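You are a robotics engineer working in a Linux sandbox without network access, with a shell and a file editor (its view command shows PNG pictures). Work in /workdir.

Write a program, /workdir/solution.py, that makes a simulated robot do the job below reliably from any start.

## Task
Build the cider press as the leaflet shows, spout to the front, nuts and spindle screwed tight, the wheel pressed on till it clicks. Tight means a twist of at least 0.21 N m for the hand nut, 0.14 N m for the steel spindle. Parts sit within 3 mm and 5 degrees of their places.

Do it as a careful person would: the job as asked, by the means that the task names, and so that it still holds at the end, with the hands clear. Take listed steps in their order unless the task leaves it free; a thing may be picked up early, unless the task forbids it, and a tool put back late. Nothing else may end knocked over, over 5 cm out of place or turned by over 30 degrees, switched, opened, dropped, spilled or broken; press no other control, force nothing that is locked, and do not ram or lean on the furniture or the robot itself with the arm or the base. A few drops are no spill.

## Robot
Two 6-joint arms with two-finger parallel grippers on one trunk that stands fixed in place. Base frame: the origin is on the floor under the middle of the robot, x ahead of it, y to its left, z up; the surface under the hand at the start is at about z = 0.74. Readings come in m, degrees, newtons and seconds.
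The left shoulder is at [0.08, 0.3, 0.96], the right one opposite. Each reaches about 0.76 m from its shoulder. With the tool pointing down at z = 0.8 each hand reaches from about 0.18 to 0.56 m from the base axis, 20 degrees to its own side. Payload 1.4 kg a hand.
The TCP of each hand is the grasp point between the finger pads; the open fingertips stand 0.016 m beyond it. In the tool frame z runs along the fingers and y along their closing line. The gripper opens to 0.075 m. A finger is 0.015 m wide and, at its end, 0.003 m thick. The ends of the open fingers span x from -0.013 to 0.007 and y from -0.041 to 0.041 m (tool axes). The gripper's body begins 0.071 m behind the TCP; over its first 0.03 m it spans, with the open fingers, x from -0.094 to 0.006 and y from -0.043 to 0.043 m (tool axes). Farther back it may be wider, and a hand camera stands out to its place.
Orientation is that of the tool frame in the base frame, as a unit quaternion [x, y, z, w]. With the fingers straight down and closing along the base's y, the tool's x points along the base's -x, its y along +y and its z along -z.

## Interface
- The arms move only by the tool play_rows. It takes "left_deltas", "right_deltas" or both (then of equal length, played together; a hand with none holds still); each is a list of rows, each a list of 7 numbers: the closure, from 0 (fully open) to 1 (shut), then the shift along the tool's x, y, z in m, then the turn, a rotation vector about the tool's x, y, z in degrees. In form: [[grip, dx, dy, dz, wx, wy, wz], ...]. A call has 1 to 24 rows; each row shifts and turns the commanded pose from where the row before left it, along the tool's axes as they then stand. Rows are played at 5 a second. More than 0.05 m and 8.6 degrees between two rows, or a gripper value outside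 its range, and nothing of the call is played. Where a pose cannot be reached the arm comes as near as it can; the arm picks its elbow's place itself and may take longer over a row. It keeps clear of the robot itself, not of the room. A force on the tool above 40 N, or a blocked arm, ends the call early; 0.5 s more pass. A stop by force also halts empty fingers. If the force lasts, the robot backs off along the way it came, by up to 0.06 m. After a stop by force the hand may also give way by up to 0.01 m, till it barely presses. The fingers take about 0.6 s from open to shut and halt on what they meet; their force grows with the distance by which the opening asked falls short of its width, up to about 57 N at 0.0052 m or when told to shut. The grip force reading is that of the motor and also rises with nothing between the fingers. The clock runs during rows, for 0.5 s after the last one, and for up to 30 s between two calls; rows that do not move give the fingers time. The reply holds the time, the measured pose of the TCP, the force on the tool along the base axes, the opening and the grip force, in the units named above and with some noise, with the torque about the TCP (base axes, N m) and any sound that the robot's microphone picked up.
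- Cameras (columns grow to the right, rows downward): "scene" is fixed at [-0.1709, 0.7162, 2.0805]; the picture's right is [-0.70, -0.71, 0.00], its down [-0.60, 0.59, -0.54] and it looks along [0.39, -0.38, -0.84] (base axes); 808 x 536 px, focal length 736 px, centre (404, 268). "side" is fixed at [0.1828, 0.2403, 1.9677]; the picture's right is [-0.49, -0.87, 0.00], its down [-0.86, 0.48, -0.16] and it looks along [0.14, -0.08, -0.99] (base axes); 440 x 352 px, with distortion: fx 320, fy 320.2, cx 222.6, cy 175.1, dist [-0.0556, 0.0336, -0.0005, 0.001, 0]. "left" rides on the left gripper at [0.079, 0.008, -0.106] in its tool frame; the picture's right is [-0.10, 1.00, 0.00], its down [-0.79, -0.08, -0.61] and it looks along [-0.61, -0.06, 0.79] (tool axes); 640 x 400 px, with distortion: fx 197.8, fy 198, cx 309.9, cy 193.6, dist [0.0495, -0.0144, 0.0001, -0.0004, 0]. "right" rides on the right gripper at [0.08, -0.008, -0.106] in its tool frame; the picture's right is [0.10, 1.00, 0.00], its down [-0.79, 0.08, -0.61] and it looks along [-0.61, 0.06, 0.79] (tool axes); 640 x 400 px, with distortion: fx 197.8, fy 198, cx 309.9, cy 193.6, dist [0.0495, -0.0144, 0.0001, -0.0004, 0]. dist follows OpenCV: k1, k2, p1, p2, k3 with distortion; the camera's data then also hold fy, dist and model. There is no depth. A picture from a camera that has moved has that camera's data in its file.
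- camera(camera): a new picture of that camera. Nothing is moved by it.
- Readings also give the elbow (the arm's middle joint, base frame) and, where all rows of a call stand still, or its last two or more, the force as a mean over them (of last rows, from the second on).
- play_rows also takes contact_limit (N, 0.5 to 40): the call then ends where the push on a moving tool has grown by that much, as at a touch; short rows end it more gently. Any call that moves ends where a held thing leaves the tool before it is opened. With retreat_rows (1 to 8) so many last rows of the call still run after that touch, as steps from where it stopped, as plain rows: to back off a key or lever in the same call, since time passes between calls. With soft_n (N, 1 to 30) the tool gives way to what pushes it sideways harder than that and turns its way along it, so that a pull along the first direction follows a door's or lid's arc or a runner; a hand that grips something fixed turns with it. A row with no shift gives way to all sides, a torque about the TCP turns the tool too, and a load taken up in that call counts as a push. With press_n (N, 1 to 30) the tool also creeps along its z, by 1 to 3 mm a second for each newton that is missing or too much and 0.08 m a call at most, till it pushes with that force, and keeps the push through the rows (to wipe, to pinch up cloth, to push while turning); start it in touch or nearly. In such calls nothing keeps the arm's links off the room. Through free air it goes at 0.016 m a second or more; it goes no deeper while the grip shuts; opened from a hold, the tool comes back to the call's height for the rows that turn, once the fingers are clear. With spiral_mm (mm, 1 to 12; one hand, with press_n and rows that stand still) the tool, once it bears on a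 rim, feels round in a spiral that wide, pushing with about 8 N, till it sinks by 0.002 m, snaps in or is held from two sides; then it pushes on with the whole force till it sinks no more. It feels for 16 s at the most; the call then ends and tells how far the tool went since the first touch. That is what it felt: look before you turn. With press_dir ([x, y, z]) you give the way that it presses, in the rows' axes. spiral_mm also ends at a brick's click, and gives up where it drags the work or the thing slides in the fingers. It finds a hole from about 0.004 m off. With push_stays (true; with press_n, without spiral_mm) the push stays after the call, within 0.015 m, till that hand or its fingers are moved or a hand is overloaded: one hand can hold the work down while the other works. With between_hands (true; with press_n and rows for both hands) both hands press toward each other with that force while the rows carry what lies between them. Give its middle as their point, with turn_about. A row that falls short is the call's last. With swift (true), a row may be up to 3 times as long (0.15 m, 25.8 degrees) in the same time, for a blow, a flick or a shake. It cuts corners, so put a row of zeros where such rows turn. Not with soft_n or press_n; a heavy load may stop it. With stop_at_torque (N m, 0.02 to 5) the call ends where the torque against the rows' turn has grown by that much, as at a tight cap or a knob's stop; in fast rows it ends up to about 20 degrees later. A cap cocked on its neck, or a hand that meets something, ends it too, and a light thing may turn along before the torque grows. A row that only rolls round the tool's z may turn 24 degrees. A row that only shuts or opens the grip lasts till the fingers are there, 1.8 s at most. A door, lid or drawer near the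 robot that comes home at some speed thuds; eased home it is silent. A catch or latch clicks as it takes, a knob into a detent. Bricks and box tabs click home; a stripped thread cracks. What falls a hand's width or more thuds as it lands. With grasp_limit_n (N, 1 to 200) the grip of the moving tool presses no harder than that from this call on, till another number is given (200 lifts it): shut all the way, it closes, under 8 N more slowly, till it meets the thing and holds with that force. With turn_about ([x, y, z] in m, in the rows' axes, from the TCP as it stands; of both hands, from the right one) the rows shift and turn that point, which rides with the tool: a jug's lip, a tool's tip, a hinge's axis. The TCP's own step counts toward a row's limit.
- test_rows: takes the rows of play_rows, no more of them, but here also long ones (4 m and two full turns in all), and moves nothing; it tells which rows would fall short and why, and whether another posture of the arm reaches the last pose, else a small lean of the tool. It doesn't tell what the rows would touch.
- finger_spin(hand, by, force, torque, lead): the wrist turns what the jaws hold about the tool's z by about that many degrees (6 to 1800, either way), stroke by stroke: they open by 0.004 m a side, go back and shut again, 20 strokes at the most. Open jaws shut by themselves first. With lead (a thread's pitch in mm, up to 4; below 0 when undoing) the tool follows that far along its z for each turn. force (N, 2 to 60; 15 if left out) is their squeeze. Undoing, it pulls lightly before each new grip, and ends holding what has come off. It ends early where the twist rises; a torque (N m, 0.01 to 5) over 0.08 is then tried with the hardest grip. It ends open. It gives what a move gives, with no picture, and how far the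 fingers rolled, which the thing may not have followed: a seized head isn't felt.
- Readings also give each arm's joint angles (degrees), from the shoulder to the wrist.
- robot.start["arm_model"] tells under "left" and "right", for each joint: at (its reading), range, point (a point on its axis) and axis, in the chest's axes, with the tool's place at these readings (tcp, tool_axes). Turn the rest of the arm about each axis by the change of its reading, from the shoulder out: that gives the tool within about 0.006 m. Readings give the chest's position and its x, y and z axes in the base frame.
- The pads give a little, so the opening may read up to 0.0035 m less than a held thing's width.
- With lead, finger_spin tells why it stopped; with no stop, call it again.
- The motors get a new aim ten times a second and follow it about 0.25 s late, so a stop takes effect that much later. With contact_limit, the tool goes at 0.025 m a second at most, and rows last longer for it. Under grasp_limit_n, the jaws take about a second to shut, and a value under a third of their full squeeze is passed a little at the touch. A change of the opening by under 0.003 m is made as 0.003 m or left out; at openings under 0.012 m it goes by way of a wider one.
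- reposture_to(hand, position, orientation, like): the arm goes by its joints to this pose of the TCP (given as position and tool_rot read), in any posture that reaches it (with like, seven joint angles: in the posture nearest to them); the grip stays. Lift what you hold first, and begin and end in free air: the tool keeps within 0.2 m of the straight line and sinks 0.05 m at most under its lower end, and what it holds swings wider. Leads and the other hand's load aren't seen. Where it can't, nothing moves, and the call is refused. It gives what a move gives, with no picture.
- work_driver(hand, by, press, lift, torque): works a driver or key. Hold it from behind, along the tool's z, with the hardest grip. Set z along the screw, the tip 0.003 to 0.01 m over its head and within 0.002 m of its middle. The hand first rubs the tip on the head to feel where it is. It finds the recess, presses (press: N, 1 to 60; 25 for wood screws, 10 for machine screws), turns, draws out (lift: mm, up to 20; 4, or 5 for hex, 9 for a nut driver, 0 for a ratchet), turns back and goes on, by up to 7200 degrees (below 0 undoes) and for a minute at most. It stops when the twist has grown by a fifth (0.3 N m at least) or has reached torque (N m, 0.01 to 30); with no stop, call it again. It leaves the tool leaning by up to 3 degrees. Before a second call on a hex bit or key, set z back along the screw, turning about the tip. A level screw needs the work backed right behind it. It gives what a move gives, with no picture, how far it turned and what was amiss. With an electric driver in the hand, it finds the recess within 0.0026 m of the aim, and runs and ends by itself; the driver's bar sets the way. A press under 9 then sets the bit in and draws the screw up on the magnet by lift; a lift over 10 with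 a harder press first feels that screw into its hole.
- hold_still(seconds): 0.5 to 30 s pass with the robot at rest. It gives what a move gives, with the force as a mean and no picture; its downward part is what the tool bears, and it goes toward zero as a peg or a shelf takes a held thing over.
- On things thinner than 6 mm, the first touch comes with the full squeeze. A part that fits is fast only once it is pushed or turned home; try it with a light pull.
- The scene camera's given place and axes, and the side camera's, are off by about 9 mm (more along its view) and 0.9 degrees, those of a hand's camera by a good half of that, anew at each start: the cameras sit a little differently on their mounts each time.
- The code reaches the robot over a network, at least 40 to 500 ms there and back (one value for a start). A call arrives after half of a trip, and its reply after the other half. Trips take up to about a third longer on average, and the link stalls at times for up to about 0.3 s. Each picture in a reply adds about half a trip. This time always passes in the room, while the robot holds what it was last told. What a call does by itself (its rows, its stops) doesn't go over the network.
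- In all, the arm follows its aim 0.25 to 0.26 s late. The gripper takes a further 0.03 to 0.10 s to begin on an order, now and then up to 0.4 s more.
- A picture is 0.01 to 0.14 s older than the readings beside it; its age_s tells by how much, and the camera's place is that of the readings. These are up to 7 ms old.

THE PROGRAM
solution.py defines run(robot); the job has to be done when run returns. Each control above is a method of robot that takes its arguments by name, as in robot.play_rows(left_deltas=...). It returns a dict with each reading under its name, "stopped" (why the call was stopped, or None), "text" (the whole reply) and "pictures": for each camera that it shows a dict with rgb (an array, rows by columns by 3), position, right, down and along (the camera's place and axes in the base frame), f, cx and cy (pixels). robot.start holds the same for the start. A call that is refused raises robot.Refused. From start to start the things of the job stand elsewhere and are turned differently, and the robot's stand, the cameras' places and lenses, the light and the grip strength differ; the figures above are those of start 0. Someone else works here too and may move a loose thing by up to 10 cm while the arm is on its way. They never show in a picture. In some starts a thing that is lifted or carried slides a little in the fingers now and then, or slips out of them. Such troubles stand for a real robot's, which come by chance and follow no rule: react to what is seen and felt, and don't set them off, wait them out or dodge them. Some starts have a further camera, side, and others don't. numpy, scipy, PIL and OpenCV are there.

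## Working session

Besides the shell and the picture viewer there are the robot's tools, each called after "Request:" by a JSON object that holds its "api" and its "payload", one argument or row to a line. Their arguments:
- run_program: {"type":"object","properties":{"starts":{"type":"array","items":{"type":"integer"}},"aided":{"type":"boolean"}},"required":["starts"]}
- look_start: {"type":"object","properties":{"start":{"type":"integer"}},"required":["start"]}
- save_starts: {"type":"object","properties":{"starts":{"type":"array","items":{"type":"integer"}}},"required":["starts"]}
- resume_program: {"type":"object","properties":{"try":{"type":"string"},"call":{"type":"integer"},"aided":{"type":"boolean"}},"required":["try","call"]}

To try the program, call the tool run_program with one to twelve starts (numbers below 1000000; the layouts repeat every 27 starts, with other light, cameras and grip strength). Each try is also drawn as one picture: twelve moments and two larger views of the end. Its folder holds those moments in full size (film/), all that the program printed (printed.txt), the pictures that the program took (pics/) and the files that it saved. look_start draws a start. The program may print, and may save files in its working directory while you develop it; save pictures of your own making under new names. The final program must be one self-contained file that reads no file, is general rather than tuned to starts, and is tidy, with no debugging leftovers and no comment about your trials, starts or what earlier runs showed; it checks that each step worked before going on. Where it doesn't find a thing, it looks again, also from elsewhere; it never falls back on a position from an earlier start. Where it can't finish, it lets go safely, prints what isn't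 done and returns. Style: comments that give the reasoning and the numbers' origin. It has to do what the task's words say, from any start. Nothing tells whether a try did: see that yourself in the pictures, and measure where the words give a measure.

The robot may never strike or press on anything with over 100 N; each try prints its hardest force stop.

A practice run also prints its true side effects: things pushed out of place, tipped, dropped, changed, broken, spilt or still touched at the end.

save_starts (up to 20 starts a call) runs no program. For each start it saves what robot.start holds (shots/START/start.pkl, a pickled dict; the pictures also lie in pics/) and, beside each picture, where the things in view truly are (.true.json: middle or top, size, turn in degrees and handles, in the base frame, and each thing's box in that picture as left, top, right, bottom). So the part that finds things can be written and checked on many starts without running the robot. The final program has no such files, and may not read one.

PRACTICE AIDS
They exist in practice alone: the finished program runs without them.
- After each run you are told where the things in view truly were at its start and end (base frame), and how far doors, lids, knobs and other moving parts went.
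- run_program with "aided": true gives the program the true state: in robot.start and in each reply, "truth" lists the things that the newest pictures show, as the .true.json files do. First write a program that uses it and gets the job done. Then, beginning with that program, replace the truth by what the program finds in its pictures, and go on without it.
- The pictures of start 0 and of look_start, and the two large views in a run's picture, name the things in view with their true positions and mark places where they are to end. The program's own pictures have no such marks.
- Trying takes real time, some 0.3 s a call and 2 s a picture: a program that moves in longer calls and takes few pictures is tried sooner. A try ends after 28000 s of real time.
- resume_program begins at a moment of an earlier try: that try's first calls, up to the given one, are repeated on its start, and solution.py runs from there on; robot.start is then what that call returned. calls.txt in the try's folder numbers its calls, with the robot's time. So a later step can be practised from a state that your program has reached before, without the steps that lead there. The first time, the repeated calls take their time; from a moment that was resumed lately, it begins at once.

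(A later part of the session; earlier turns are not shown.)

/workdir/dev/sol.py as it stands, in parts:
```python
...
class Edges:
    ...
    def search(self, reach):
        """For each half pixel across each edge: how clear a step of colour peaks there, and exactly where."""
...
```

Request:
{"api": "run_program", "payload": {
  "starts": [406,409,412,413,415,417,419,421,422,423,424,426]
}}

```text
start 406: the program ran to its end; ended at 805 s after 426 calls; force stops 0; side effects: none; picture: runs/051_start406/film.png
truly, at the start (base frame, m): juice pan middle [0.39, 0.472, 0.752], turned -180.0 degrees; slotted ring middle [0.616, 0.4, 0.75], turned 115.0 degrees; oak stave middle [0.301, -0.063, 0.798], turned -94.0 degrees; oak stave middle [0.297, -0.116, 0.798], turned -94.0 degrees; oak stave middle [0.294, -0.17, 0.798], turned -94.0 degrees; oak stave middle [0.291, -0.224, 0.798], turned -94.0 degrees; oak stave middle [0.351, -0.066, 0.798], turned -94.0 degrees; oak stave middle [0.347, -0.12, 0.798], turned -94.0 degrees; oak stave middle [0.344, -0.174, 0.798], turned -94.0 degrees; oak stave middle [0.34, -0.227, 0.798], turned -94.0 degrees; top hoop middle [0.612, -0.133, 0.749], turned 143.0 degrees; wooden ram middle [0.596, -0.371, 0.798], turned -101.0 degrees; cross beam middle [0.288, 0.165, 0.751], turned -88.0 degrees; hand nut middle [0.289, 0.611, 0.749], turned -76.0 degrees; hand nut middle [0.344, 0.316, 0.749], turned -100.0 degrees; steel spindle middle [0.426, -0.43, 0.751], turned -23.0 degrees
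truly, at the end (base frame, m): juice pan middle [0.478, 0.151, 0.774], turned -90.0 degrees; slotted ring middle [0.495, 0.151, 0.776], turned 90.0 degrees; oak stave middle [0.435, 0.151, 0.82], turned -90.0 degrees; oak stave middle [0.555, 0.152, 0.82], turned -90.0 degrees; oak stave middle [0.538, 0.11, 0.82], turned 45.0 degrees; oak stave middle [0.495, 0.212, 0.82], turned 0.0 degrees; oak stave middle [0.537, 0.194, 0.82], turned -45.0 degrees; oak stave middle [0.597, 0.336, 0.745], turned 47.0 degrees; oak stave middle [0.453, 0.108, 0.82], turned -45.0 degrees; oak stave middle [0.452, 0.194, 0.82], turned 45.0 degrees; top hoop middle [0.612, -0.133, 0.749], turned 143.0 degrees; wooden ram middle [0.596, -0.371, 0.798], turned -101.0 degrees; cross beam middle [0.288, 0.165, 0.751], turned -88.0 degrees; hand nut middle [0.289, 0.611, 0.749], turned -76.0 degrees; hand nut middle [0.344, 0.316, 0.749], turned -100.0 degrees; steel spindle middle [0.426, -0.43, 0.751], turned -23.0 degrees
!! call 172 heard thud stopped stopped in row 6 (left hand): the held thing left the tool; the commanded pose  | stave: the left arm was stopped: stopped in row 6 (left hand): the held thing left the tool; the commanded pos | stave: the stave is out of reach. | RESULT done 9 failures [(2, 'stave', 1), (9, 'stave', 12)] time 1124 wait 663 robot 805 calls 426 rss 276

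start 409: the program ran to its end; ended at 3680 s after 2054 calls; force stops 0; side effects: none; picture: runs/051_start409/film.png
truly, at the start (base frame, m): juice pan middle [0.49, 0.372, 0.752], turned -180.0 degrees; slotted ring middle [0.707, 0.417, 0.75], turned -95.0 degrees; oak stave middle [0.418, -0.197, 0.798], turned -86.0 degrees; oak stave middle [0.422, -0.25, 0.798], turned -86.0 degrees; oak stave middle [0.425, -0.304, 0.798], turned -86.0 degrees; oak stave middle [0.429, -0.358, 0.798], turned -86.0 degrees; oak stave middle [0.468, -0.193, 0.798], turned -86.0 degrees; oak stave middle [0.472, -0.247, 0.798], turned -86.0 degrees; oak stave middle [0.475, -0.301, 0.798], turned -86.0 degrees; oak stave middle [0.479, -0.355, 0.798], turned -86.0 degrees; top hoop middle [0.622, -0.238, 0.749], turned 136.0 degrees; wooden ram middle [0.624, -0.448, 0.798], turned -40.0 degrees; cross beam middle [0.433, 0.04, 0.751], turned -89.0 degrees; hand nut middle [0.4, 0.489, 0.749], turned -70.0 degrees; hand nut middle [0.407, 0.219, 0.749], turned -91.0 degrees; steel spindle middle [0.508, -0.485, 0.751], turned -105.0 degrees
truly, at the end (base frame, m): juice pan middle [0.578, 0.05, 0.774], turned -90.0 degrees; slotted ring middle [0.594, 0.05, 0.776], turned -138.0 degrees; oak stave middle [0.635, 0.005, 0.82], turned -138.0 degrees; oak stave middle [0.554, 0.094, 0.82], turned 42.0 degrees; oak stave middle [0.55, 0.009, 0.82], turned -48.0 degrees; oak stave middle [0.592, -0.01, 0.82], turned -3.0 degrees; oak stave middle [0.597, 0.11, 0.82], turned -3.0 degrees; oak stave middle [0.639, 0.09, 0.82], turned -48.0 degrees; oak stave middle [0.534, 0.053, 0.82], turned -93.0 degrees; oak stave middle [0.654, 0.046, 0.82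], turned -93.0 degrees; top hoop middle [0.595, 0.05, 0.867], turned 88.0 degrees; wooden ram middle [0.594, 0.048, 0.832], turned 4.0 degrees; cross beam middle [0.594, 0.049, 0.916], turned -90.0 degrees; hand nut middle [0.595, 0.172, 0.936], turned -109.0 degrees; hand nut middle [0.595, -0.072, 0.936], turned -168.0 degrees; steel spindle middle [0.594, 0.049, 0.93], turned -153.0 degrees
stave: the stave did not go into its seat. | stave: there is no place to set the stave down. | ram: the ram is not where it was. | !! call 2048 heard snap stopped stopped in row 14 (left hand): the arm was blocked; the commanded pose is now  | BUILT | RESULT done 17 failures [(9, 'stave', 4), (11, 'ram', 1)] time 3958 wait 3461 robot 3680 calls 2054 rss 252

start 412: the program ran to its end; ended at 4289 s after 2010 calls; force stops 0; side effects: none; picture: runs/051_start412/film.png
truly, at the start (base frame, m): juice pan middle [0.44, 0.472, 0.752], turned -180.0 degrees; slotted ring middle [0.649, 0.441, 0.75], turned 19.0 degrees; oak stave middle [0.384, -0.039, 0.798], turned -103.0 degrees; oak stave middle [0.371, -0.092, 0.798], turned -103.0 degrees; oak stave middle [0.359, -0.144, 0.798], turned -103.0 degrees; oak stave middle [0.346, -0.197, 0.798], turned -103.0 degrees; oak stave middle [0.433, -0.051, 0.798], turned -103.0 degrees; oak stave middle [0.42, -0.103, 0.798], turned -103.0 degrees; oak stave middle [0.407, -0.156, 0.798], turned -103.0 degrees; oak stave middle [0.395, -0.208, 0.798], turned -103.0 degrees; top hoop middle [0.614, -0.125, 0.749], turned 4.0 degrees; wooden ram middle [0.631, -0.278, 0.798], turned -77.0 degrees; cross beam middle [0.373, 0.154, 0.751], turned -81.0 degrees; hand nut middle [0.377, 0.593, 0.749],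 turned -60.0 degrees; hand nut middle [0.358, 0.328, 0.749], turned -88.0 degrees; steel spindle middle [0.523, -0.412, 0.751], turned -39.0 degrees
truly, at the end (base frame, m): juice pan middle [0.528, 0.149, 0.774], turned -90.0 degrees; slotted ring middle [0.545, 0.15, 0.776], turned 2.0 degrees; oak stave middle [0.543, 0.21, 0.82], turned 2.0 degrees; oak stave middle [0.504, 0.106, 0.82], turned -43.0 degrees; oak stave middle [0.586, 0.194, 0.82], turned -43.0 degrees; oak stave middle [0.547, 0.09, 0.82], turned 2.0 degrees; oak stave middle [0.485, 0.147, 0.82], turned -88.0 degrees; oak stave middle [0.605, 0.151, 0.82], turned -88.0 degrees; oak stave middle [0.589, 0.109, 0.82], turned -133.0 degrees; oak stave middle [0.501, 0.19, 0.82], turned -133.0 degrees; top hoop middle [0.544, 0.149, 0.867], turned 2.0 degrees; wooden ram middle [0.546, 0.149, 0.832], turned -29.0 degrees; cross beam middle [0.545, 0.15, 0.916], turned -90.0 degrees; hand nut middle [0.545, 0.028, 0.936], turned -167.0 degrees; hand nut middle [0.545, 0.272, 0.936], turned -148.0 degrees; steel spindle middle [0.545, 0.15, 0.93], turned -136.0 degrees
stave: the stave is not where it was. | stave: the stave was not found. | !! call 693 heard None stopped stopped in row 6 (right hand): the held thing left the tool; the commanded pose | hoop: the right arm was stopped: stopped in row 6 (right hand): the held thing left the tool; the commanded po | !! call 1555 heard None stopped stopped in row 17 (right hand): the arm was blocked; the commanded pose is now | ... | !! call 2005 heard snap  | BUILT | RESULT done 17 failures [(3, 'stave', 3), (10, 'hoop', 1), (15, 'spindle', 1), (16, 'wheel', 1)] time 4255 wai rss 273

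start 413: the program ran to its end; ended at 4458 s after 2085 calls; force stops 0; side effects: none; picture: runs/051_start413/film.png
truly, at the start (base frame, m): juice pan middle [0.54, 0.372, 0.752], turned -180.0 degrees; slotted ring middle [0.754, 0.351, 0.75], turned 145.0 degrees; oak stave middle [0.446, -0.195, 0.798], turned -77.0 degrees; oak stave middle [0.458, -0.248, 0.798], turned -77.0 degrees; oak stave middle [0.47, -0.301, 0.798], turned -77.0 degrees; oak stave middle [0.482, -0.353, 0.798], turned -77.0 degrees; oak stave middle [0.494, -0.184, 0.798], turned -77.0 degrees; oak stave middle [0.506, -0.237, 0.798], turned -77.0 degrees; oak stave middle [0.518, -0.29, 0.798], turned -77.0 degrees; oak stave middle [0.53, -0.342, 0.798], turned -77.0 degrees; top hoop middle [0.758, -0.214, 0.749], turned 2.0 degrees; wooden ram middle [0.666, -0.463, 0.798], turned -86.0 degrees; cross beam middle [0.44, 0.031, 0.751], turned 88.0 degrees; hand nut middle [0.464, 0.504, 0.749], turned -99.0 degrees; hand nut middle [0.463, 0.208, 0.749], turned -106.0 degrees; steel spindle middle [0.63, -0.29, 0.751], turned -104.0 degrees
truly, at the end (base frame, m): juice pan middle [0.628, 0.05, 0.774], turned -91.0 degrees; slotted ring middle [0.644, 0.05, 0.776], turned 133.0 degrees; oak stave middle [0.647, 0.111, 0.82], turned -2.0 degrees; oak stave middle [0.603, 0.094, 0.82], turned 43.0 degrees; oak stave middle [0.685, 0.006, 0.82], turned 43.0 degrees; oak stave middle [0.704, 0.048, 0.82], turned -92.0 degrees; oak stave middle [0.642, -0.009, 0.82], turned -2.0 degrees; oak stave middle [0.6, 0.01, 0.82], turned -47.0 degrees; oak stave middle [0.584, 0.053, 0.82], turned -92.0 degrees; oak stave middle [0.688, 0.091, 0.82],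 turned -47.0 degrees; top hoop middle [0.643, 0.05, 0.867], turned 43.0 degrees; wooden ram middle [0.644, 0.05, 0.832], turned -51.0 degrees; cross beam middle [0.645, 0.051, 0.916], turned 90.0 degrees; hand nut middle [0.645, 0.172, 0.936], turned -158.0 degrees; hand nut middle [0.645, -0.072, 0.936], turned -173.0 degrees; steel spindle middle [0.645, 0.051, 0.93], turned -150.0 degrees
stave: the stave cannot be brought to its place as it is held. | ram: the ram did not go into its seat. | !! call 2080 heard snap  | BUILT | RESULT done 17 failures [(4, 'stave', 2), (11, 'ram', 1)] time 4601 wait 4085 robot 4458 calls 2085 rss 249

start 415: the program ran to its end; ended at 3738 s after 2091 calls; force stops 0; side effects: none; picture: runs/051_start415/film.png
truly, at the start (base frame, m): juice pan middle [0.536, 0.317, 0.752], turned -179.0 degrees; slotted ring middle [0.741, 0.289, 0.75], turned -98.0 degrees; oak stave middle [0.446, -0.243, 0.798], turned -87.0 degrees; oak stave middle [0.448, -0.297, 0.798], turned -87.0 degrees; oak stave middle [0.451, -0.351, 0.798], turned -87.0 degrees; oak stave middle [0.453, -0.405, 0.798], turned -87.0 degrees; oak stave middle [0.496, -0.241, 0.798], turned -87.0 degrees; oak stave middle [0.498, -0.295, 0.798], turned -87.0 degrees; oak stave middle [0.501, -0.349, 0.798], turned -87.0 degrees; oak stave middle [0.503, -0.403, 0.798], turned -87.0 degrees; top hoop middle [0.706, -0.29, 0.749], turned 170.0 degrees; wooden ram middle [0.714, -0.463, 0.798], turned -140.0 degrees; cross beam middle [0.471, -0.055, 0.751], turned 78.0 degrees; hand nut middle [0.483, 0.479, 0.749], turned -115.0 degrees; hand nut middle [0.465, 0.132, 0.749], turned 132.0 degrees; steel spindle middle [0.484, -0.571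, 0.751], turned 22.0 degrees
truly, at the end (base frame, m): juice pan middle [0.628, 0.0, 0.774], turned -89.0 degrees; slotted ring middle [0.644, -0.001, 0.776], turned -134.0 degrees; oak stave middle [0.644, 0.059, 0.82], turned 0.0 degrees; oak stave middle [0.601, 0.041, 0.82], turned 45.0 degrees; oak stave middle [0.687, -0.043, 0.82], turned 45.0 degrees; oak stave middle [0.645, -0.06, 0.82], turned 0.0 degrees; oak stave middle [0.602, -0.043, 0.82], turned -45.0 degrees; oak stave middle [0.584, -0.001, 0.82], turned -89.0 degrees; oak stave middle [0.687, 0.042, 0.82], turned -45.0 degrees; oak stave middle [0.705, 0.0, 0.82], turned -90.0 degrees; top hoop middle [0.644, -0.001, 0.867], turned -135.0 degrees; wooden ram middle [0.646, 0.0, 0.832], turned -47.0 degrees; cross beam middle [0.644, 0.001, 0.916], turned 90.0 degrees; hand nut middle [0.645, 0.122, 0.936], turned -168.0 degrees; hand nut middle [0.645, -0.122, 0.936], turned 56.0 degrees; steel spindle middle [0.644, 0.001, 0.93], turned -150.0 degrees
ram: the ram did not go into its seat. | !! call 2086 heard snap  | BUILT | RESULT done 17 failures [(11, 'ram', 1)] time 3917 wait 3445 robot 3738 calls 2091 rss 254

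start 417: the program ran to its end; ended at 3842 s after 2026 calls; force stops 0; side effects: none; picture: runs/051_start417/film.png
truly, at the start (base frame, m): juice pan middle [0.49, 0.422, 0.752], turned -180.0 degrees; slotted ring middle [0.696, 0.368, 0.75], turned -92.0 degrees; oak stave middle [0.457, -0.107, 0.798], turned -90.0 degrees; oak stave middle [0.458, -0.161, 0.798], turned -90.0 degrees; oak stave middle [0.458, -0.215, 0.798], turned -90.0 degrees; oak stave middle [0.458, -0.269, 0.798], turned -90.0 degrees; oak stave middle [0.507, -0.107, 0.798], turned -90.0 degrees; oak stave middle [0.508, -0.161, 0.798], turned -90.0 degrees; oak stave middle [0.508, -0.215, 0.798], turned -90.0 degrees; oak stave middle [0.508, -0.269, 0.798], turned -90.0 degrees; top hoop middle [0.78, -0.117, 0.749], turned -141.0 degrees; wooden ram middle [0.618, -0.385, 0.798], turned -72.0 degrees; cross beam middle [0.412, 0.086, 0.751], turned -99.0 degrees; hand nut middle [0.469, 0.577, 0.749], turned -58.0 degrees; hand nut middle [0.438, 0.265, 0.749], turned -71.0 degrees; steel spindle middle [0.402, -0.355, 0.751], turned 123.0 degrees
truly, at the end (base frame, m): juice pan middle [0.578, 0.1, 0.774], turned -90.0 degrees; slotted ring middle [0.595, 0.1, 0.776], turned -133.0 degrees; oak stave middle [0.636, 0.143, 0.82], turned -43.0 degrees; oak stave middle [0.655, 0.102, 0.82], turned -88.0 degrees; oak stave middle [0.593, 0.159, 0.82], turned 2.0 degrees; oak stave middle [0.554, 0.055, 0.82], turned -43.0 degrees; oak stave middle [0.639, 0.059, 0.82], turned -133.0 degrees; oak stave middle [0.551, 0.141, 0.82], turned 47.0 degrees; oak stave middle [0.597, 0.039, 0.82], turned -178.0 degrees; oak stave middle [0.535, 0.098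, 0.82], turned -88.0 degrees; top hoop middle [0.594, 0.099, 0.867], turned -88.0 degrees; wooden ram middle [0.596, 0.099, 0.832], turned -24.0 degrees; cross beam middle [0.594, 0.099, 0.916], turned -90.0 degrees; hand nut middle [0.595, 0.222, 0.936], turned -158.0 degrees; hand nut middle [0.595, -0.022, 0.936], turned -78.0 degrees; steel spindle middle [0.594, 0.099, 0.93], turned -180.0 degrees
stave: the stave cannot be brought to its place as it is held. | stave: the stave sits askew. | stave: the stave stands on top of the ring. | !! call 698 heard None stopped stopped in row 8 (right hand): the arm was blocked (hand on something outside); | hoop: the right arm was stopped: stopped in row 8 (right hand): the arm was blocked (hand on something outside | ram: the fingers closed to 2 mm on the pan. | !! call 2021 heard snap  | BUILT | RESULT done 17 failures [(3, 'stave', 1), (7, 'stave', 2), (10, 'hoop', 1), (11, 'ram', 1)] time 4087 wait 360 rss 250

start 419: the program ran to its end; ended at 3529 s after 1959 calls; force stops 0; side effects: none; picture: runs/051_start419/film.png
truly, at the start (base frame, m): juice pan middle [0.54, 0.372, 0.752], turned -180.0 degrees; slotted ring middle [0.743, 0.349, 0.75], turned 12.0 degrees; oak stave middle [0.47, -0.184, 0.798], turned -90.0 degrees; oak stave middle [0.47, -0.238, 0.798], turned -90.0 degrees; oak stave middle [0.47, -0.292, 0.798], turned -90.0 degrees; oak stave middle [0.47, -0.346, 0.798], turned -90.0 degrees; oak stave middle [0.52, -0.184, 0.798], turned -90.0 degrees; oak stave middle [0.52, -0.238, 0.798], turned -90.0 degrees; oak stave middle [0.52, -0.292, 0.798], turned -90.0 degrees; oak stave middle [0.52, -0.346, 0.798], turned -90.0 degrees; top hoop middle [0.652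, -0.23, 0.749], turned 88.0 degrees; wooden ram middle [0.69, -0.424, 0.798], turned -15.0 degrees; cross beam middle [0.473, 0.007, 0.751], turned 71.0 degrees; hand nut middle [0.472, 0.511, 0.749], turned -80.0 degrees; hand nut middle [0.502, 0.208, 0.749], turned -117.0 degrees; steel spindle middle [0.416, -0.359, 0.751], turned -51.0 degrees
truly, at the end (base frame, m): juice pan middle [0.628, 0.05, 0.774], turned -90.0 degrees; slotted ring middle [0.644, 0.05, 0.776], turned 0.0 degrees; oak stave middle [0.686, 0.007, 0.82], turned -135.0 degrees; oak stave middle [0.644, 0.11, 0.82], turned 0.0 degrees; oak stave middle [0.602, 0.093, 0.82], turned -135.0 degrees; oak stave middle [0.644, -0.01, 0.82], turned 0.0 degrees; oak stave middle [0.704, 0.049, 0.82], turned -90.0 degrees; oak stave middle [0.687, 0.092, 0.82], turned -45.0 degrees; oak stave middle [0.584, 0.05, 0.82], turned -90.0 degrees; oak stave middle [0.602, 0.007, 0.82], turned -45.0 degrees; top hoop middle [0.644, 0.05, 0.867], turned 45.0 degrees; wooden ram middle [0.645, 0.05, 0.832], turned 32.0 degrees; cross beam middle [0.645, 0.051, 0.916], turned 90.0 degrees; hand nut middle [0.645, 0.172, 0.936], turned -163.0 degrees; hand nut middle [0.645, -0.072, 0.936], turned -168.0 degrees; steel spindle middle [0.645, 0.051, 0.93], turned -151.0 degrees
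pan: the pan cannot be brought to its place as it is held. | !! call 156 heard None stopped stopped in row 7 (left hand): the held thing left the tool; the commanded pose  | ring: the left arm was stopped: stopped in row 7 (left hand): the held thing left the tool; the commanded pose | stave: the stave cannot be brought to its place as it is held. | !! call 733 heard None stopped stopped in row 7 (right hand): the held thing left the tool; the commanded pose | ... | !! call 1954 heard snap  | BUILT | RESULT done 17 failures [(0, 'pan', 1), (1, 'ring', 1), (3, 'stave', 1), (10, 'hoop', 1), (16, 'wheel', 1)] ti rss 251

start 421: the program ran to its end; ended at 2913 s after 1617 calls; force stops 0; side effects: none; picture: runs/051_start421/film.png
truly, at the start (base frame, m): juice pan middle [0.49, 0.372, 0.752], turned -180.0 degrees; slotted ring middle [0.696, 0.303, 0.75], turned 71.0 degrees; oak stave middle [0.42, -0.184, 0.798], turned -90.0 degrees; oak stave middle [0.42, -0.238, 0.798], turned -90.0 degrees; oak stave middle [0.42, -0.292, 0.798], turned -90.0 degrees; oak stave middle [0.42, -0.346, 0.798], turned -90.0 degrees; oak stave middle [0.47, -0.184, 0.798], turned -90.0 degrees; oak stave middle [0.47, -0.238, 0.798], turned -90.0 degrees; oak stave middle [0.47, -0.292, 0.798], turned -90.0 degrees; oak stave middle [0.47, -0.346, 0.798], turned -90.0 degrees; top hoop middle [0.693, -0.226, 0.749], turned -69.0 degrees; wooden ram middle [0.661, -0.457, 0.798], turned -40.0 degrees; cross beam middle [0.415, -0.004, 0.751], turned -71.0 degrees; hand nut middle [0.409, 0.478, 0.749], turned -80.0 degrees; hand nut middle [0.44, 0.195, 0.749], turned -67.0 degrees; steel spindle middle [0.349, -0.388, 0.746], turned -146.0 degrees
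truly, at the end (base frame, m): juice pan middle [0.579, 0.05, 0.774], turned -90.0 degrees; slotted ring middle [0.594, 0.049, 0.776], turned 45.0 degrees; oak stave middle [0.637, 0.006, 0.82], turned -135.0 degrees; oak stave middle [0.595, 0.109, 0.82], turned 0.0 degrees; oak stave middle [0.552, 0.006, 0.82], turned -45.0 degrees; oak stave middle [0.552, 0.091, 0.82], turned 45.0 degrees; oak stave middle [0.535, 0.049, 0.82], turned -90.0 degrees; oak stave middle [0.654, 0.049, 0.82], turned -90.0 degrees; oak stave middle [0.594, -0.011, 0.82], turned -180.0 degrees; oak stave middle [0.637, 0.092, 0.82], turned -45.0 degrees; top hoop middle [0.595, 0.05, 0.867], turned -44.0 degrees; wooden ram middle [0.594, 0.051, 0.832], turned 2.0 degrees; cross beam middle [0.595, 0.049, 0.916], turned -90.0 degrees; hand nut middle [0.595, 0.172, 0.936], turned -109.0 degrees; hand nut middle [0.595, -0.072, 0.936], turned -112.0 degrees; steel spindle middle [0.595, 0.049, 0.93], turned -153.0 degrees
!! call 1612 heard snap  | BUILT | RESULT done 17 failures [] time 3126 wait 2686 robot 2913 calls 1617 rss 250

start 422: the program ran to its end; ended at 3829 s after 1897 calls; force stops 0; side effects: none; picture: runs/051_start422/film.png
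truly, at the start (base frame, m): juice pan middle [0.39, 0.422, 0.752], turned -180.0 degrees; slotted ring middle [0.606, 0.411, 0.75], turned 36.0 degrees; oak stave middle [0.311, -0.117, 0.798], turned -85.0 degrees; oak stave middle [0.315, -0.17, 0.798], turned -85.0 degrees; oak stave middle [0.319, -0.224, 0.798], turned -85.0 degrees; oak stave middle [0.324, -0.278, 0.798], turned -85.0 degrees; oak stave middle [0.361, -0.113, 0.798], turned -85.0 degrees; oak stave middle [0.365, -0.166, 0.798], turned -85.0 degrees; oak stave middle [0.369, -0.22, 0.798], turned -85.0 degrees; oak stave middle [0.374, -0.274, 0.798], turned -85.0 degrees; top hoop middle [0.587, -0.158, 0.749], turned -3.0 degrees; wooden ram middle [0.632, -0.318, 0.798], turned -63.0 degrees; cross beam middle [0.342, 0.082, 0.751], turned -87.0 degrees; hand nut middle [0.352, 0.566, 0.749], turned -106.0 degrees; hand nut middle [0.317, 0.275, 0.749], turned -92.0 degrees; steel spindle middle [0.402, -0.435, 0.751], turned -110.0 degrees
truly, at the end (base frame, m): juice pan middle [0.478, 0.101, 0.774], turned -89.0 degrees; slotted ring middle [0.494, 0.1, 0.776], turned 2.0 degrees; oak stave middle [0.492, 0.16, 0.82], turned 2.0 degrees; oak stave middle [0.535, 0.144, 0.82], turned -43.0 degrees; oak stave middle [0.45, 0.141, 0.82], turned 47.0 degrees; oak stave middle [0.435, 0.098, 0.82], turned -88.0 degrees; oak stave middle [0.554, 0.103, 0.82], turned -88.0 degrees; oak stave middle [0.453, 0.056, 0.82], turned -43.0 degrees; oak stave middle [0.539, 0.06, 0.82], turned -132.0 degrees; oak stave middle [0.496, 0.04, 0.82], turned -178.0 degrees; top hoop middle [0.495, 0.1, 0.867], turned 2.0 degrees; wooden ram middle [0.496, 0.101, 0.832], turned -15.0 degrees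; cross beam middle [0.495, 0.099, 0.916], turned 90.0 degrees; hand nut middle [0.495, -0.022, 0.936], turned -168.0 degrees; hand nut middle [0.495, 0.222, 0.936], turned -107.0 degrees; steel spindle middle [0.495, 0.099, 0.93], turned 29.0 degrees
!! call 1052 heard None stopped stopped in row 6 (left hand): the held thing left the tool; the commanded pose | nut: the left arm was stopped: stopped in row 6 (left hand): the held thing left the tool; the commanded pose  | !! call 1413 heard None stopped stopped in row 10 (right hand): the held thing left the tool; the commanded po | spindle: the right arm was stopped: stopped in row 10 (right hand): the held thing left the tool; the commande | !! call 1892 heard snap  | BUILT | RESULT done 17 failures [(14, 'nut', 1), (15, 'spindle', 1)] time 3943 wait 3432 robot 3829 calls 1897 rss 290

start 423: the program ran to its end; ended at 3050 s after 1776 calls; force stops 0; side effects: none; picture: runs/051_start423/film.png
truly, at the start (base frame, m): juice pan middle [0.49, 0.472, 0.752], turned -180.0 degrees; slotted ring middle [0.687, 0.44, 0.75], turned 90.0 degrees; oak stave middle [0.403, -0.047, 0.798], turned -93.0 degrees; oak stave middle [0.401, -0.1, 0.798], turned -93.0 degrees; oak stave middle [0.398, -0.154, 0.798], turned -93.0 degrees; oak stave middle [0.395, -0.208, 0.798], turned -93.0 degrees; oak stave middle [0.453, -0.049, 0.798], turned -93.0 degrees; oak stave middle [0.45, -0.103, 0.798], turned -93.0 degrees; oak stave middle [0.448, -0.157, 0.798], turned -93.0 degrees; oak stave middle [0.445, -0.211, 0.798], turned -93.0 degrees; top hoop middle [0.695, -0.196, 0.749], turned -141.0 degrees; wooden ram middle [0.597, -0.398, 0.798], turned -102.0 degrees; cross beam middle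 [0.437, 0.141, 0.751], turned -95.0 degrees; hand nut middle [0.444, 0.589, 0.749], turned -51.0 degrees; hand nut middle [0.391, 0.318, 0.749], turned -83.0 degrees; steel spindle middle [0.482, -0.435, 0.751], turned -49.0 degrees
truly, at the end (base frame, m): juice pan middle [0.578, 0.15, 0.774], turned -91.0 degrees; slotted ring middle [0.594, 0.149, 0.776], turned 90.0 degrees; oak stave middle [0.594, 0.209, 0.82], turned -1.0 degrees; oak stave middle [0.636, 0.191, 0.82], turned -46.0 degrees; oak stave middle [0.534, 0.15, 0.82], turned -90.0 degrees; oak stave middle [0.654, 0.149, 0.82], turned -91.0 degrees; oak stave middle [0.552, 0.192, 0.82], turned 44.0 degrees; oak stave middle [0.551, 0.107, 0.82], turned -45.0 degrees; oak stave middle [0.636, 0.106, 0.82], turned -136.0 degrees; oak stave middle [0.593, 0.089, 0.82], turned 180.0 degrees; top hoop middle [0.594, 0.15, 0.867], turned -46.0 degrees; wooden ram middle [0.595, 0.15, 0.832], turned -58.0 degrees; cross beam middle [0.595, 0.151, 0.916], turned 90.0 degrees; hand nut middle [0.595, 0.028, 0.936], turned -158.0 degrees; hand nut middle [0.595, 0.272, 0.936], turned -53.0 degrees; steel spindle middle [0.595, 0.151, 0.93], turned 166.0 degrees
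wheel: the wheel is out of reach. | RESULT done 16 failures [(16, 'wheel', 12)] time 3298 wait 2812 robot 3050 calls 1776 rss 252

start 424: the program ran to its end; ended at 3397 s after 1745 calls; force stops 0; side effects: none; picture: runs/051_start424/film.png
truly, at the start (base frame, m): juice pan middle [0.39, 0.372, 0.752], turned -180.0 degrees; slotted ring middle [0.6, 0.328, 0.75], turned -156.0 degrees; oak stave middle [0.315, -0.193, 0.798], turned -79.0 degrees; oak stave middle [0.325, -0.246, 0.798], turned -79.0 degrees; oak stave middle [0.335, -0.299, 0.798], turned -79.0 degrees; oak stave middle [0.345, -0.353, 0.798], turned -79.0 degrees; oak stave middle [0.364, -0.184, 0.798], turned -79.0 degrees; oak stave middle [0.374, -0.237, 0.798], turned -79.0 degrees; oak stave middle [0.384, -0.29, 0.798], turned -79.0 degrees; oak stave middle [0.394, -0.343, 0.798], turned -79.0 degrees; top hoop middle [0.704, -0.15, 0.749], turned -100.0 degrees; wooden ram middle [0.53, -0.448, 0.798], turned 161.0 degrees; cross beam middle [0.316, 0.025, 0.751], turned 103.0 degrees; hand nut middle [0.317, 0.501, 0.749], turned -72.0 degrees; hand nut middle [0.356, 0.21, 0.749], turned -114.0 degrees; steel spindle middle [0.342, -0.512, 0.751], turned 144.0 degrees
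truly, at the end (base frame, m): juice pan middle [0.477, 0.05, 0.774], turned -90.0 degrees; slotted ring middle [0.494, 0.05, 0.776], turned -179.0 degrees; oak stave middle [0.492, 0.11, 0.82], turned 1.0 degrees; oak stave middle [0.554, 0.052, 0.82], turned -89.0 degrees; oak stave middle [0.495, -0.01, 0.82], turned 2.0 degrees; oak stave middle [0.537, 0.009, 0.82], turned 46.0 degrees; oak stave middle [0.535, 0.094, 0.82], turned -44.0 degrees; oak stave middle [0.452, 0.007, 0.82], turned -43.0 degrees; oak stave middle [0.434, 0.049, 0.82], turned 91.0 degrees; oak stave middle [0.45, 0.092, 0.82], turned 46.0 degrees; top hoop middle [0.494, 0.05, 0.867], turned -89.0 degrees; wooden ram middle [0.495, 0.05, 0.832], turned -146.0 degrees; cross beam middle [0.495, 0.05, 0.916], turned 90.0 degrees; hand nut middle [0.495, 0.172, 0.936], turned -148.0 degrees; hand nut middle [0.495, -0.072, 0.936], turned -152.0 degrees; steel spindle middle [0.495, 0.05, 0.93], turned -135.0 degrees
ram: the fingers closed to 2 mm on the pan. | !! call 1740 heard snap  | BUILT | RESULT done 17 failures [(11, 'ram', 1)] time 3513 wait 2990 robot 3396 calls 1745 rss 250

start 426: the program ran to its end; ended at 3447 s after 1671 calls; force stops 0; side effects: none; picture: runs/051_start426/film.png
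truly, at the start (base frame, m): juice pan middle [0.49, 0.422, 0.752], turned -180.0 degrees; slotted ring middle [0.689, 0.402, 0.75], turned -171.0 degrees; oak stave middle [0.403, -0.117, 0.798], turned -84.0 degrees; oak stave middle [0.409, -0.17, 0.798], turned -84.0 degrees; oak stave middle [0.414, -0.224, 0.798], turned -84.0 degrees; oak stave middle [0.419, -0.278, 0.798], turned -84.0 degrees; oak stave middle [0.453, -0.112, 0.798], turned -84.0 degrees; oak stave middle [0.458, -0.166, 0.798], turned -84.0 degrees; oak stave middle [0.464, -0.219, 0.798], turned -84.0 degrees; oak stave middle [0.469, -0.273, 0.798], turned -84.0 degrees; top hoop middle [0.617, -0.152, 0.749], turned 138.0 degrees; wooden ram middle [0.637, -0.377, 0.798], turned -80.0 degrees; cross beam middle [0.434, 0.077, 0.751], turned -85.0 degrees; hand nut middle [0.419, 0.537, 0.749], turned -116.0 degrees; hand nut middle [0.397, 0.261, 0.749], turned -66.0 degrees; steel spindle middle [0.538, -0.476, 0.751], turned -170.0 degrees
truly, at the end (base frame, m): juice pan middle [0.577, 0.1, 0.774], turned -91.0 degrees; slotted ring middle [0.594, 0.099, 0.776], turned 178.0 degrees; oak stave middle [0.654, 0.097, 0.82], turned -92.0 degrees; oak stave middle [0.638, 0.14, 0.82], turned -47.0 degrees; oak stave middle [0.553, 0.143, 0.82], turned 44.0 degrees; oak stave middle [0.592, 0.039, 0.82], turned -2.0 degrees; oak stave middle [0.635, 0.055, 0.82], turned -136.0 degrees; oak stave middle [0.596, 0.159, 0.82], turned -2.0 degrees; oak stave middle [0.534, 0.101, 0.82], turned -92.0 degrees; oak stave middle [0.55, 0.058, 0.82], turned -47.0 degrees; top hoop middle [0.594, 0.099, 0.867], turned 88.0 degrees; wooden ram middle [0.595, 0.1, 0.832], turned -21.0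 degrees; cross beam middle [0.595, 0.1, 0.916], turned 90.0 degrees; hand nut middle [0.595, 0.222, 0.936], turned 161.0 degrees; hand nut middle [0.595, -0.022, 0.936], turned -168.0 degrees; steel spindle middle [0.595, 0.1, 0.93], turned 179.0 degrees
ring: the ring cannot be brought to its place as it is held. | hoop: the hoop cannot be brought to its place as it is held. | !! call 1666 heard snap  | BUILT | RESULT done 17 failures [(1, 'ring', 1), (10, 'hoop', 1)] time 3459 wait 2995 robot 3446 calls 1671 rss 251
```

```bash
cd /workdir; grep -v "^  #" runs/051_start406/log.txt | sed -n '/fit 2 stave/,/fit 3 stave/p;/fit 9 stave/,$p' | cut -c1-160 | head -70; echo ------; sed -n '/fit 16/,$p' runs/051_start423/log.txt | cut -c1-160 | head -60; grep survey runs/051_start423/log.txt | head -1
```

```text
-- fit 2 stave call 159 t 277.1
    direct stave 1.5 159  F [-0.7 -0.1 -0.6] w30.2   
    take stave left grip 0 tilt 42 at [ 0.34 -0.12  0.8 ] None
!! call 172 play_rows heard thud stopped stopped in row 6 (left hand): the held thing left the tool; the commanded pose is now the measured one
While fitting the stave: the left arm was stopped: stopped in row 6 (left hand): the held thing left the tool; the commanded pose is now the measured one.
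== snap t0173 call 173 t 330.1
    find stave 0.62 [0.59 0.33 0.75] tilt 89 False True 188  F [-1.3 -0.8  0.3] w74.5 m98/157  
    find stave 0.50 [0.61 0.32 0.74] tilt 76 False True 188  F [-1.3 -0.8  0.3] w74.5 m98/157  
-- fit 2 stave call 188 t 359.2
    direct stave 1.5 188  F [-1.3 -0.8  0.3] w74.5   
    take stave left grip 0 tilt 42 at [ 0.29 -0.12  0.8 ] None
    hover 209 [2.1 1.6 21.7 | 2.3 -0.8 0.4] F [ 0.3  0.  -0.1] w9.0 m78/100  
    down 210 [0.6 1.5 17.1 | 2.5 -0.2 0.4] F [ 1.8 -0.2  0.4] w9.0 m78/100  
    down 211 [-1.4 -0.8 9.4 | 2.2 0.1 -0.2] F [ 1.   0.3 -0.2] w9.0 m78/100  
    down 212 [-0.2 0.5 7.3 | 0.1 -0.3 -0.1] F [-1.   0.6 -0.4] w9.0 m78/100  
    look 213 [-0.2 -0.7 7.7 | -0.1 -0.4 -0.0] F [-1.   0.6 -0.4] w9.0 m78/90  
    left 216 [0.3 0.3 -0.1 | 0.7 -0.2 0.7] F [2.2 0.1 0.5] w24.0 m91/100  
++ done 2 stave fails 1 at [60.5 2.1 30.0 | 0.3 -0.6 90.9] truth None
== snap s02 call 216 t 420.9
-- fit 3 stave call 216 t 420.9
-- fit 9 stave call 411 t 768.7
    direct stave inf 411  F [ 0.1 -0.8  0.1] w24.0   
    by_hand inf 411  F [ 0.1 -0.8  0.1] w24.0   
    by_stopover inf 411  F [ 0.1 -0.8  0.1] w24.0   
While fitting the stave: the stave is out of reach.
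== snap t0411 call 411 t 768.7
-- fit 9 stave call 416 t 780.0
    direct stave inf 416  F [ 0.1 -0.6  0.9] w24.0   
    by_hand inf 416  F [ 0.1 -0.6  0.9] w24.0   
    by_stopover inf 416  F [ 0.1 -0.6  0.9] w24.0   
While fitting the stave: the stave is out of reach.
== snap t0416 call 416 t 780.0
-- fit 9 stave call 421 t 791.5
    direct stave inf 421  F [0.1 0.5 0. ] w24.0   
    by_hand inf 421  F [0.1 0.5 0. ] w24.0   
    by_stopover inf 421  F [0.1 0.5 0. ] w24.0   
While fitting the stave: the stave is out of reach.
== snap t0421 call 421 t 791.5
-- fit 9 stave call 424 t 797.1
    direct stave inf 424  F [ 0.2 -0.8 -0.6] w24.0   
    by_hand inf 424  F [ 0.2 -0.8 -0.6] w24.0   
    by_stopover inf 424  F [ 0.2 -0.8 -0.6] w24.0   
While fitting the stave: the stave is out of reach.
Traceback (most recent call last):
  File "/workdir/dev/full.py", line 38, in go_on
    try: b.build();print('BUILT')
         ~~~~~~~^^
  File "/workdir/dev/sol.py", line 2840, in build
    self.fit(seat := self.next_seat())
    ~~~~~~~~^^^^^^^^^^^^^^^^^^^^^^^^^^
  File "/workdir/dev/full.py", line 11, in fit
    _fit(b,seat)
    ~~~~^^^^^^^^
  File "/workdir/dev/sol.py", line 2783, in fit
    thing = self.fetch(begun[:1] or loose, seat)
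  File "/workdir/dev/sol.py", line 2591, in fetch
    do()
    ~~^^
  File "/workdir/dev/sol.py", line 2489, in draw_near
    raise NoWay(f"the {thing.kind.name} is out of reach")
sol.NoWay: the stave is out of reach
RESULT done 9 failures [(2, 'stave', 1), (9, 'stave', 12)] time 1124 wait 663 robot 805 calls 426
------
-- fit 16 wheel call 1759 t 3007.3
    direct wheel inf 1759  F [-0.2  0.8 -0.9] w44.0   
While fitting the wheel: the wheel is out of reach.
== snap t1759 call 1759 t 3007.3
-- fit 16 wheel call 1764 t 3018.8
    direct wheel inf 1764  F [ 0.4 -0.4  1.3] w44.0   
While fitting the wheel: the wheel is out of reach.
== snap t1764 call 1764 t 3018.8
-- fit 16 wheel call 1769 t 3030.3
    direct wheel inf 1769  F [-0.7  1.4 -1.1] w44.0   
While fitting the wheel: the wheel is out of reach.
== snap t1769 call 1769 t 3030.3
-- fit 16 wheel call 1774 t 3043.1
    direct wheel inf 1774  F [ 0.3 -0.1  0.4] w44.0   
While fitting the wheel: the wheel is out of reach.
Traceback (most recent call last):
  File "/workdir/dev/full.py", line 38, in go_on
    try: b.build();print('BUILT')
         ~~~~~~~^^
  File "/workdir/dev/sol.py", line 2840, in build
    self.fit(seat := self.next_seat())
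    ~~~~~~~~^^^^^^^^^^^^^^^^^^^^^^^^^^
  File "/workdir/dev/full.py", line 11, in fit
    _fit(b,seat)
    ~~~~^^^^^^^^
  File "/workdir/dev/sol.py", line 2783, in fit
    thing = self.fetch(begun[:1] or loose, seat)
  File "/workdir/dev/sol.py", line 2591, in fetch
    do()
    ~~^^
  File "/workdir/dev/sol.py", line 2499, in draw_near
    raise NoWay(f"the {thing.kind.name} is out of reach")
sol.NoWay: the wheel is out of reach
RESULT done 16 failures [(16, 'wheel', 12)] time 3298 wait 2812 robot 3050 calls 1776
survey base[602 148] rack[ 430 -131] beam[444 139] hoop[ 702 -199] ring[694 438] ram[ 603 -402] wheel[671 657] cup[ 466 -338] nut[398 316] nut[451 587] pan[497 469] spindle?[ 484 -435]
```

```bash
cd /workdir; python - <<'E'
import glob,re,collections
import numpy as np
W=collections.defaultdict(list)
for f in sorted(glob.glob('runs/0[345]*/log.txt')):
    st=int(f.split('start')[1].split('/')[0]);t=open(f).read()
    m=re.search(r'survey base\[([^\]]*)\].*wheel\??\[([^\]]*)\]',t)
    if m:
        p=np.array(m[2].split(),float);W[st%27].append((st,p.astype(int).tolist(),int(np.hypot(*(p-[80,300]))),'W' if '++ done 16' in t else '-', 'hook' if re.search(r'fit 16.*hook',t,re.S) else ''))
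for k in range(27): print(k,W[k])
E
cd dev; sed -n 1,20p src/87_fetching.py; sed -n '/^def strain/,/^def /p;/^def joints_for/,/^def /p' src/20_robot.py; sed -n '/^def leaning/,/^def /p' src/70_routes.py; sed -n 1,40p src/20_robot.py
```

```text
0 [(189, [433, 624], 479, 'W', ''), (378, [438, 621], 480, 'W', '')]
1 [(406, [438, 675], 518, '-', '')]
2 [(164, [519, 593], 527, '-', ''), (191, [520, 593], 528, 'W', ''), (380, [523, 588], 528, '-', '')]
3 [(192, [559, 560], 545, 'W', ''), (381, [555, 561], 541, 'W', '')]
4 [(112, [585, 590], 582, '-', ''), (166, [590, 587], 585, '-', ''), (409, [589, 588], 584, 'W', '')]
5 [(167, [504, 517], 476, '-', ''), (194, [502, 519], 475, 'W', ''), (383, [505, 516], 476, 'W', '')]
6 [(195, [645, 621], 649, '-', ''), (384, [650, 617], 652, 'W', '')]
7 [(412, [486, 660], 542, 'W', '')]
8 [(170, [564, 558], 548, '-', ''), (197, [567, 560], 552, 'W', ''), (332, [561, 559], 546, 'W', ''), (413, [564, 562], 550, 'W', '')]
9 [(198, [568, 614], 580, 'W', ''), (387, [568, 614], 580, 'W', '')]
10 [(118, [728, 517], 683, '-', ''), (172, [725, 522], 682, '-', ''), (334, [723, 522], 680, 'W', ''), (361, [725, 520], 681, 'W', ''), (415, [726, 518], 681, 'W', '')]
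11 [(173, [601, 486], 553, '-', ''), (200, [602, 488], 554, 'W', ''), (389, [606, 482], 556, 'W', '')]
12 [(336, [677, 518], 635, 'W', ''), (417, [674, 518], 632, 'W', '')]
13 [(175, [503, 742], 611, '-', ''), (202, [509, 738], 613, 'W', ''), (391, [504, 740], 611, 'W', '')]
14 [(176, [639, 537], 607, '-', ''), (338, [644, 532], 609, 'W', ''), (419, [640, 535], 607, 'W', '')]
15 [(177, [406, 560], 416, '-', ''), (204, [406, 558], 415, '-', ''), (339, [409, 569], 424, '-', ''), (393, [408, 553], 414, 'W', '')]
16 [(178, [490, 566], 488, '-', ''), (340, [493, 564], 490, 'W', ''), (421, [492, 568], 491, 'W', '')]
17 [(422, [587, 605], 591, 'W', '')]
18 [(423, [671, 657], 690, '-', '')]
19 [(424, [503, 596], 516, 'W', '')]
20 [(209, [647, 550], 619, 'W', ''), (398, [644, 551], 617, 'W', '')]
21 [(345, [540, 633], 567, 'W', ''), (426, [541, 626], 564, 'W', '')]
22 [(184, [556, 617], 571, '-', ''), (346, [555, 621], 573, 'W', '')]
23 []
24 [(348, [507, 664], 561, '-', ''), (402, [539, 646], 574, 'W', '')]
25 [(133, [637, 682], 675, '-', ''), (187, [639, 680], 675, '-', ''), (214, [642, 679], 677, 'W', ''), (349, [641, 681], 678, 'W', '')]
26 [(350, [493, 644], 537, '-', ''), (404, [498, 641], 539, 'W', '')]
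# --------------------------------------------------------------------------------------
# Getting a part into a hand with a hold that suits its seat: at once, after setting it down
# elsewhere, from the other hand, or after drawing it within reach.
# --------------------------------------------------------------------------------------

# What a second grip counts for, on top of the costs of its postures.
DETOUR = 3.0
# Where a fingertip sinks in behind the wall of a ring, or behind the wheel's rim between two spokes, in mm.
HOOKS = {RING: apply(turn_z(np.arange(0, 360, 5)), [(40, 0, 18)]), HOOP: apply(turn_z(np.arange(0, 360, 5)), [(40, 0, 15.5)]),
         WHEEL: apply(turn_z(np.arange(30, 360, 60)), [(26, 0, 6)])}


class Fetcher(Handler):
    def has_room(self, thing, pose, gap):
        """Whether a thing can lie at this pose: on the table, and this far from all else."""
        points = apply(pose, thing.kind.shape.cloud)
        return ((points[:, :2] @ self.table[:, :2].T + self.table[:, 2]).max() < 0.01
                and gaps_to(points, self.world.scene([thing]), gap).min() > gap)

    def stopovers(self, thing, takes, gives):
def joints_for(hand, tool):
    """Joint angles with the elbow up; a pose out of reach gives an elbow beyond straight."""
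    wrist = (inverse(shoulder(hand)) @ tool @ inverse(WRIST_TO_TOOL))[..., :3, 3]
    swing = np.degrees(np.arctan2(wrist[..., 1], wrist[..., 0]))
    axes = turn_z(-swing) @ tool
    pitch = np.arctan2(axes[..., 0, 2], axes[..., 2, 2]) % (2 * np.pi)
    out = np.hypot(wrist[..., 0], wrist[..., 1]) - 0.02 - 0.074 * np.sin(pitch)
    up = wrist[..., 2] - 0.074 * np.cos(pitch)
    bend = np.arccos(np.clip((out ** 2 + up ** 2 - UPPER_ARM ** 2 - FOREARM ** 2) / (2 * UPPER_ARM * FOREARM), -1, 1))
    lift = np.degrees(np.arctan2(out, up) - np.arctan2(FOREARM * np.sin(bend), UPPER_ARM + FOREARM * np.cos(bend)))
    elbow = np.degrees(bend) + STRAIGHT
    return np.stack([swing, lift, elbow, np.degrees(pitch) - lift - elbow,
                     np.degrees(np.arcsin(np.clip(-axes[..., 1, 2], -1, 1))),
                     np.degrees(np.arctan2(axes[..., 1, 0], axes[..., 1, 1]))], -1)


def joint_axes(links):
def strain(joints):
    """Cost of a posture: small in the middle of the joints' ranges, infinite where there is no room to correct."""
    room = np.minimum(joints - LOW, HIGH - joints)
    bend = joints[..., 2] - STRAIGHT
    cost = ((7 / np.maximum(room, 1)) ** 2).sum(-1) + (30 / np.maximum(bend, 1)) ** 3
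    return np.where((room.min(-1) > 4) & (bend > 13), cost, np.inf)


# Sections of a finger in mm, from its outline in the hand cameras' pictures: z, the two ends in x, thickness.
FINGER = np.array([(15.5, -1.4, 2.9, 1.6), (12, -4.4, 7, 2.7), (-5.3, -17.8, 5, 7.1), (-33, -37.8, 5.4, 16.7),
                   (-47, -58, 6, 23), (-57, -92, 6, 26), (-70, -92, 6, 26)])

# Balls round the rest of the arm in mm: link (6 is the tool), middle, radius.
BALLS = np.array([(6, x, y, -84, 20) for x in (-10, -44, -78) for y in (-32, 0, 32)]
                 + [(6, -44, 0, z, 34) for z in (-115, -145, -175)]
                 + [(6, x, 0, -118, 9) for x in (0, 16, 32, 48, 64)] + [(6, 88, 0, -116, 21)]
                 + [(3, x, 0, z, 33) for x, z in ((-45, 74), (-50, 37), (0, 0))]
                 + [(2, -58, 0, z, 35) for z in (45, 85, 125, 165, 205)] + [(2, -15, 0, 0, 52)]
                 + [(1, 0, 0, z, 42) for z in (80, 130, 180, 220)])


def balls_at(links):
def leaning(place, heading, tilt, roll=0.0):
    """A tool that leans from straight down toward a heading; with roll 0 its camera is underneath."""
    return moved(turn_z(heading) @ turn_y(180 - tilt) @ turn_z(roll), place)


def heading_to(hand, place):
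# --------------------------------------------------------------------------------------
# The robot's build.  Link lengths and joint ranges are those of robot.start["arm_model"],
# with the joints' signs chosen alike for both arms.
# --------------------------------------------------------------------------------------

SIDE = {"left": 1, "right": -1}
LOW = np.array([-148.0, -88, 2, -88, -88, -118])
HIGH = np.array([148.0, 118, 175, 88, 88, 118])
UPPER_ARM, FOREARM = 0.264, np.hypot(0.06, 0.245)
STRAIGHT = np.degrees(np.arctan2(0.06, 0.245))
WRIST_TO_TOOL = shift(0.044, 0, 0.1663)
LINKS = ((np.eye(4), turn_z, 2), (shift(0.02), turn_y, 1), (shift(z=UPPER_ARM), turn_y, 1),
         (shift(-0.06, 0, 0.245), turn_y, 1), (shift(z=0.074), turn_x, 0), (np.eye(4), turn_z, 2))
# The widest opening, and how far the middle of the pads lies beyond the TCP.
WIDEST, PAD = 0.075, 0.008


def shoulder(hand):
    return shift(0.06, 0.3 * SIDE[hand], 0.96)


def frames(hand, joints):
    """Poses of the six links and, last, of the tool."""
    found = [shoulder(hand)]
    for k, (link, turn, _) in enumerate(LINKS):
        found.append(found[-1] @ link @ turn(joints[..., k]))
    return found[1:] + [found[-1] @ WRIST_TO_TOOL]


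def joints_for(hand, tool):
    """Joint angles with the elbow up; a pose out of reach gives an elbow beyond straight."""
    wrist = (inverse(shoulder(hand)) @ tool @ inverse(WRIST_TO_TOOL))[..., :3, 3]
    swing = np.degrees(np.arctan2(wrist[..., 1], wrist[..., 0]))
    axes = turn_z(-swing) @ tool
    pitch = np.arctan2(axes[..., 0, 2], axes[..., 2, 2]) % (2 * np.pi)
    out = np.hypot(wrist[..., 0], wrist[..., 1]) - 0.02 - 0.074 * np.sin(pitch)
    up = wrist[..., 2] - 0.074 * np.cos(pitch)
    bend = np.arccos(np.clip((out ** 2 + up ** 2 - UPPER_ARM ** 2 - FOREARM ** 2) / (2 * UPPER_ARM * FOREARM), -1, 1))
    lift = np.degrees(np.arctan2(out, up) - np.arctan2(FOREARM * np.sin(bend), UPPER_ARM + FOREARM * np.cos(bend)))
    elbow = np.degrees(bend) + STRAIGHT
```

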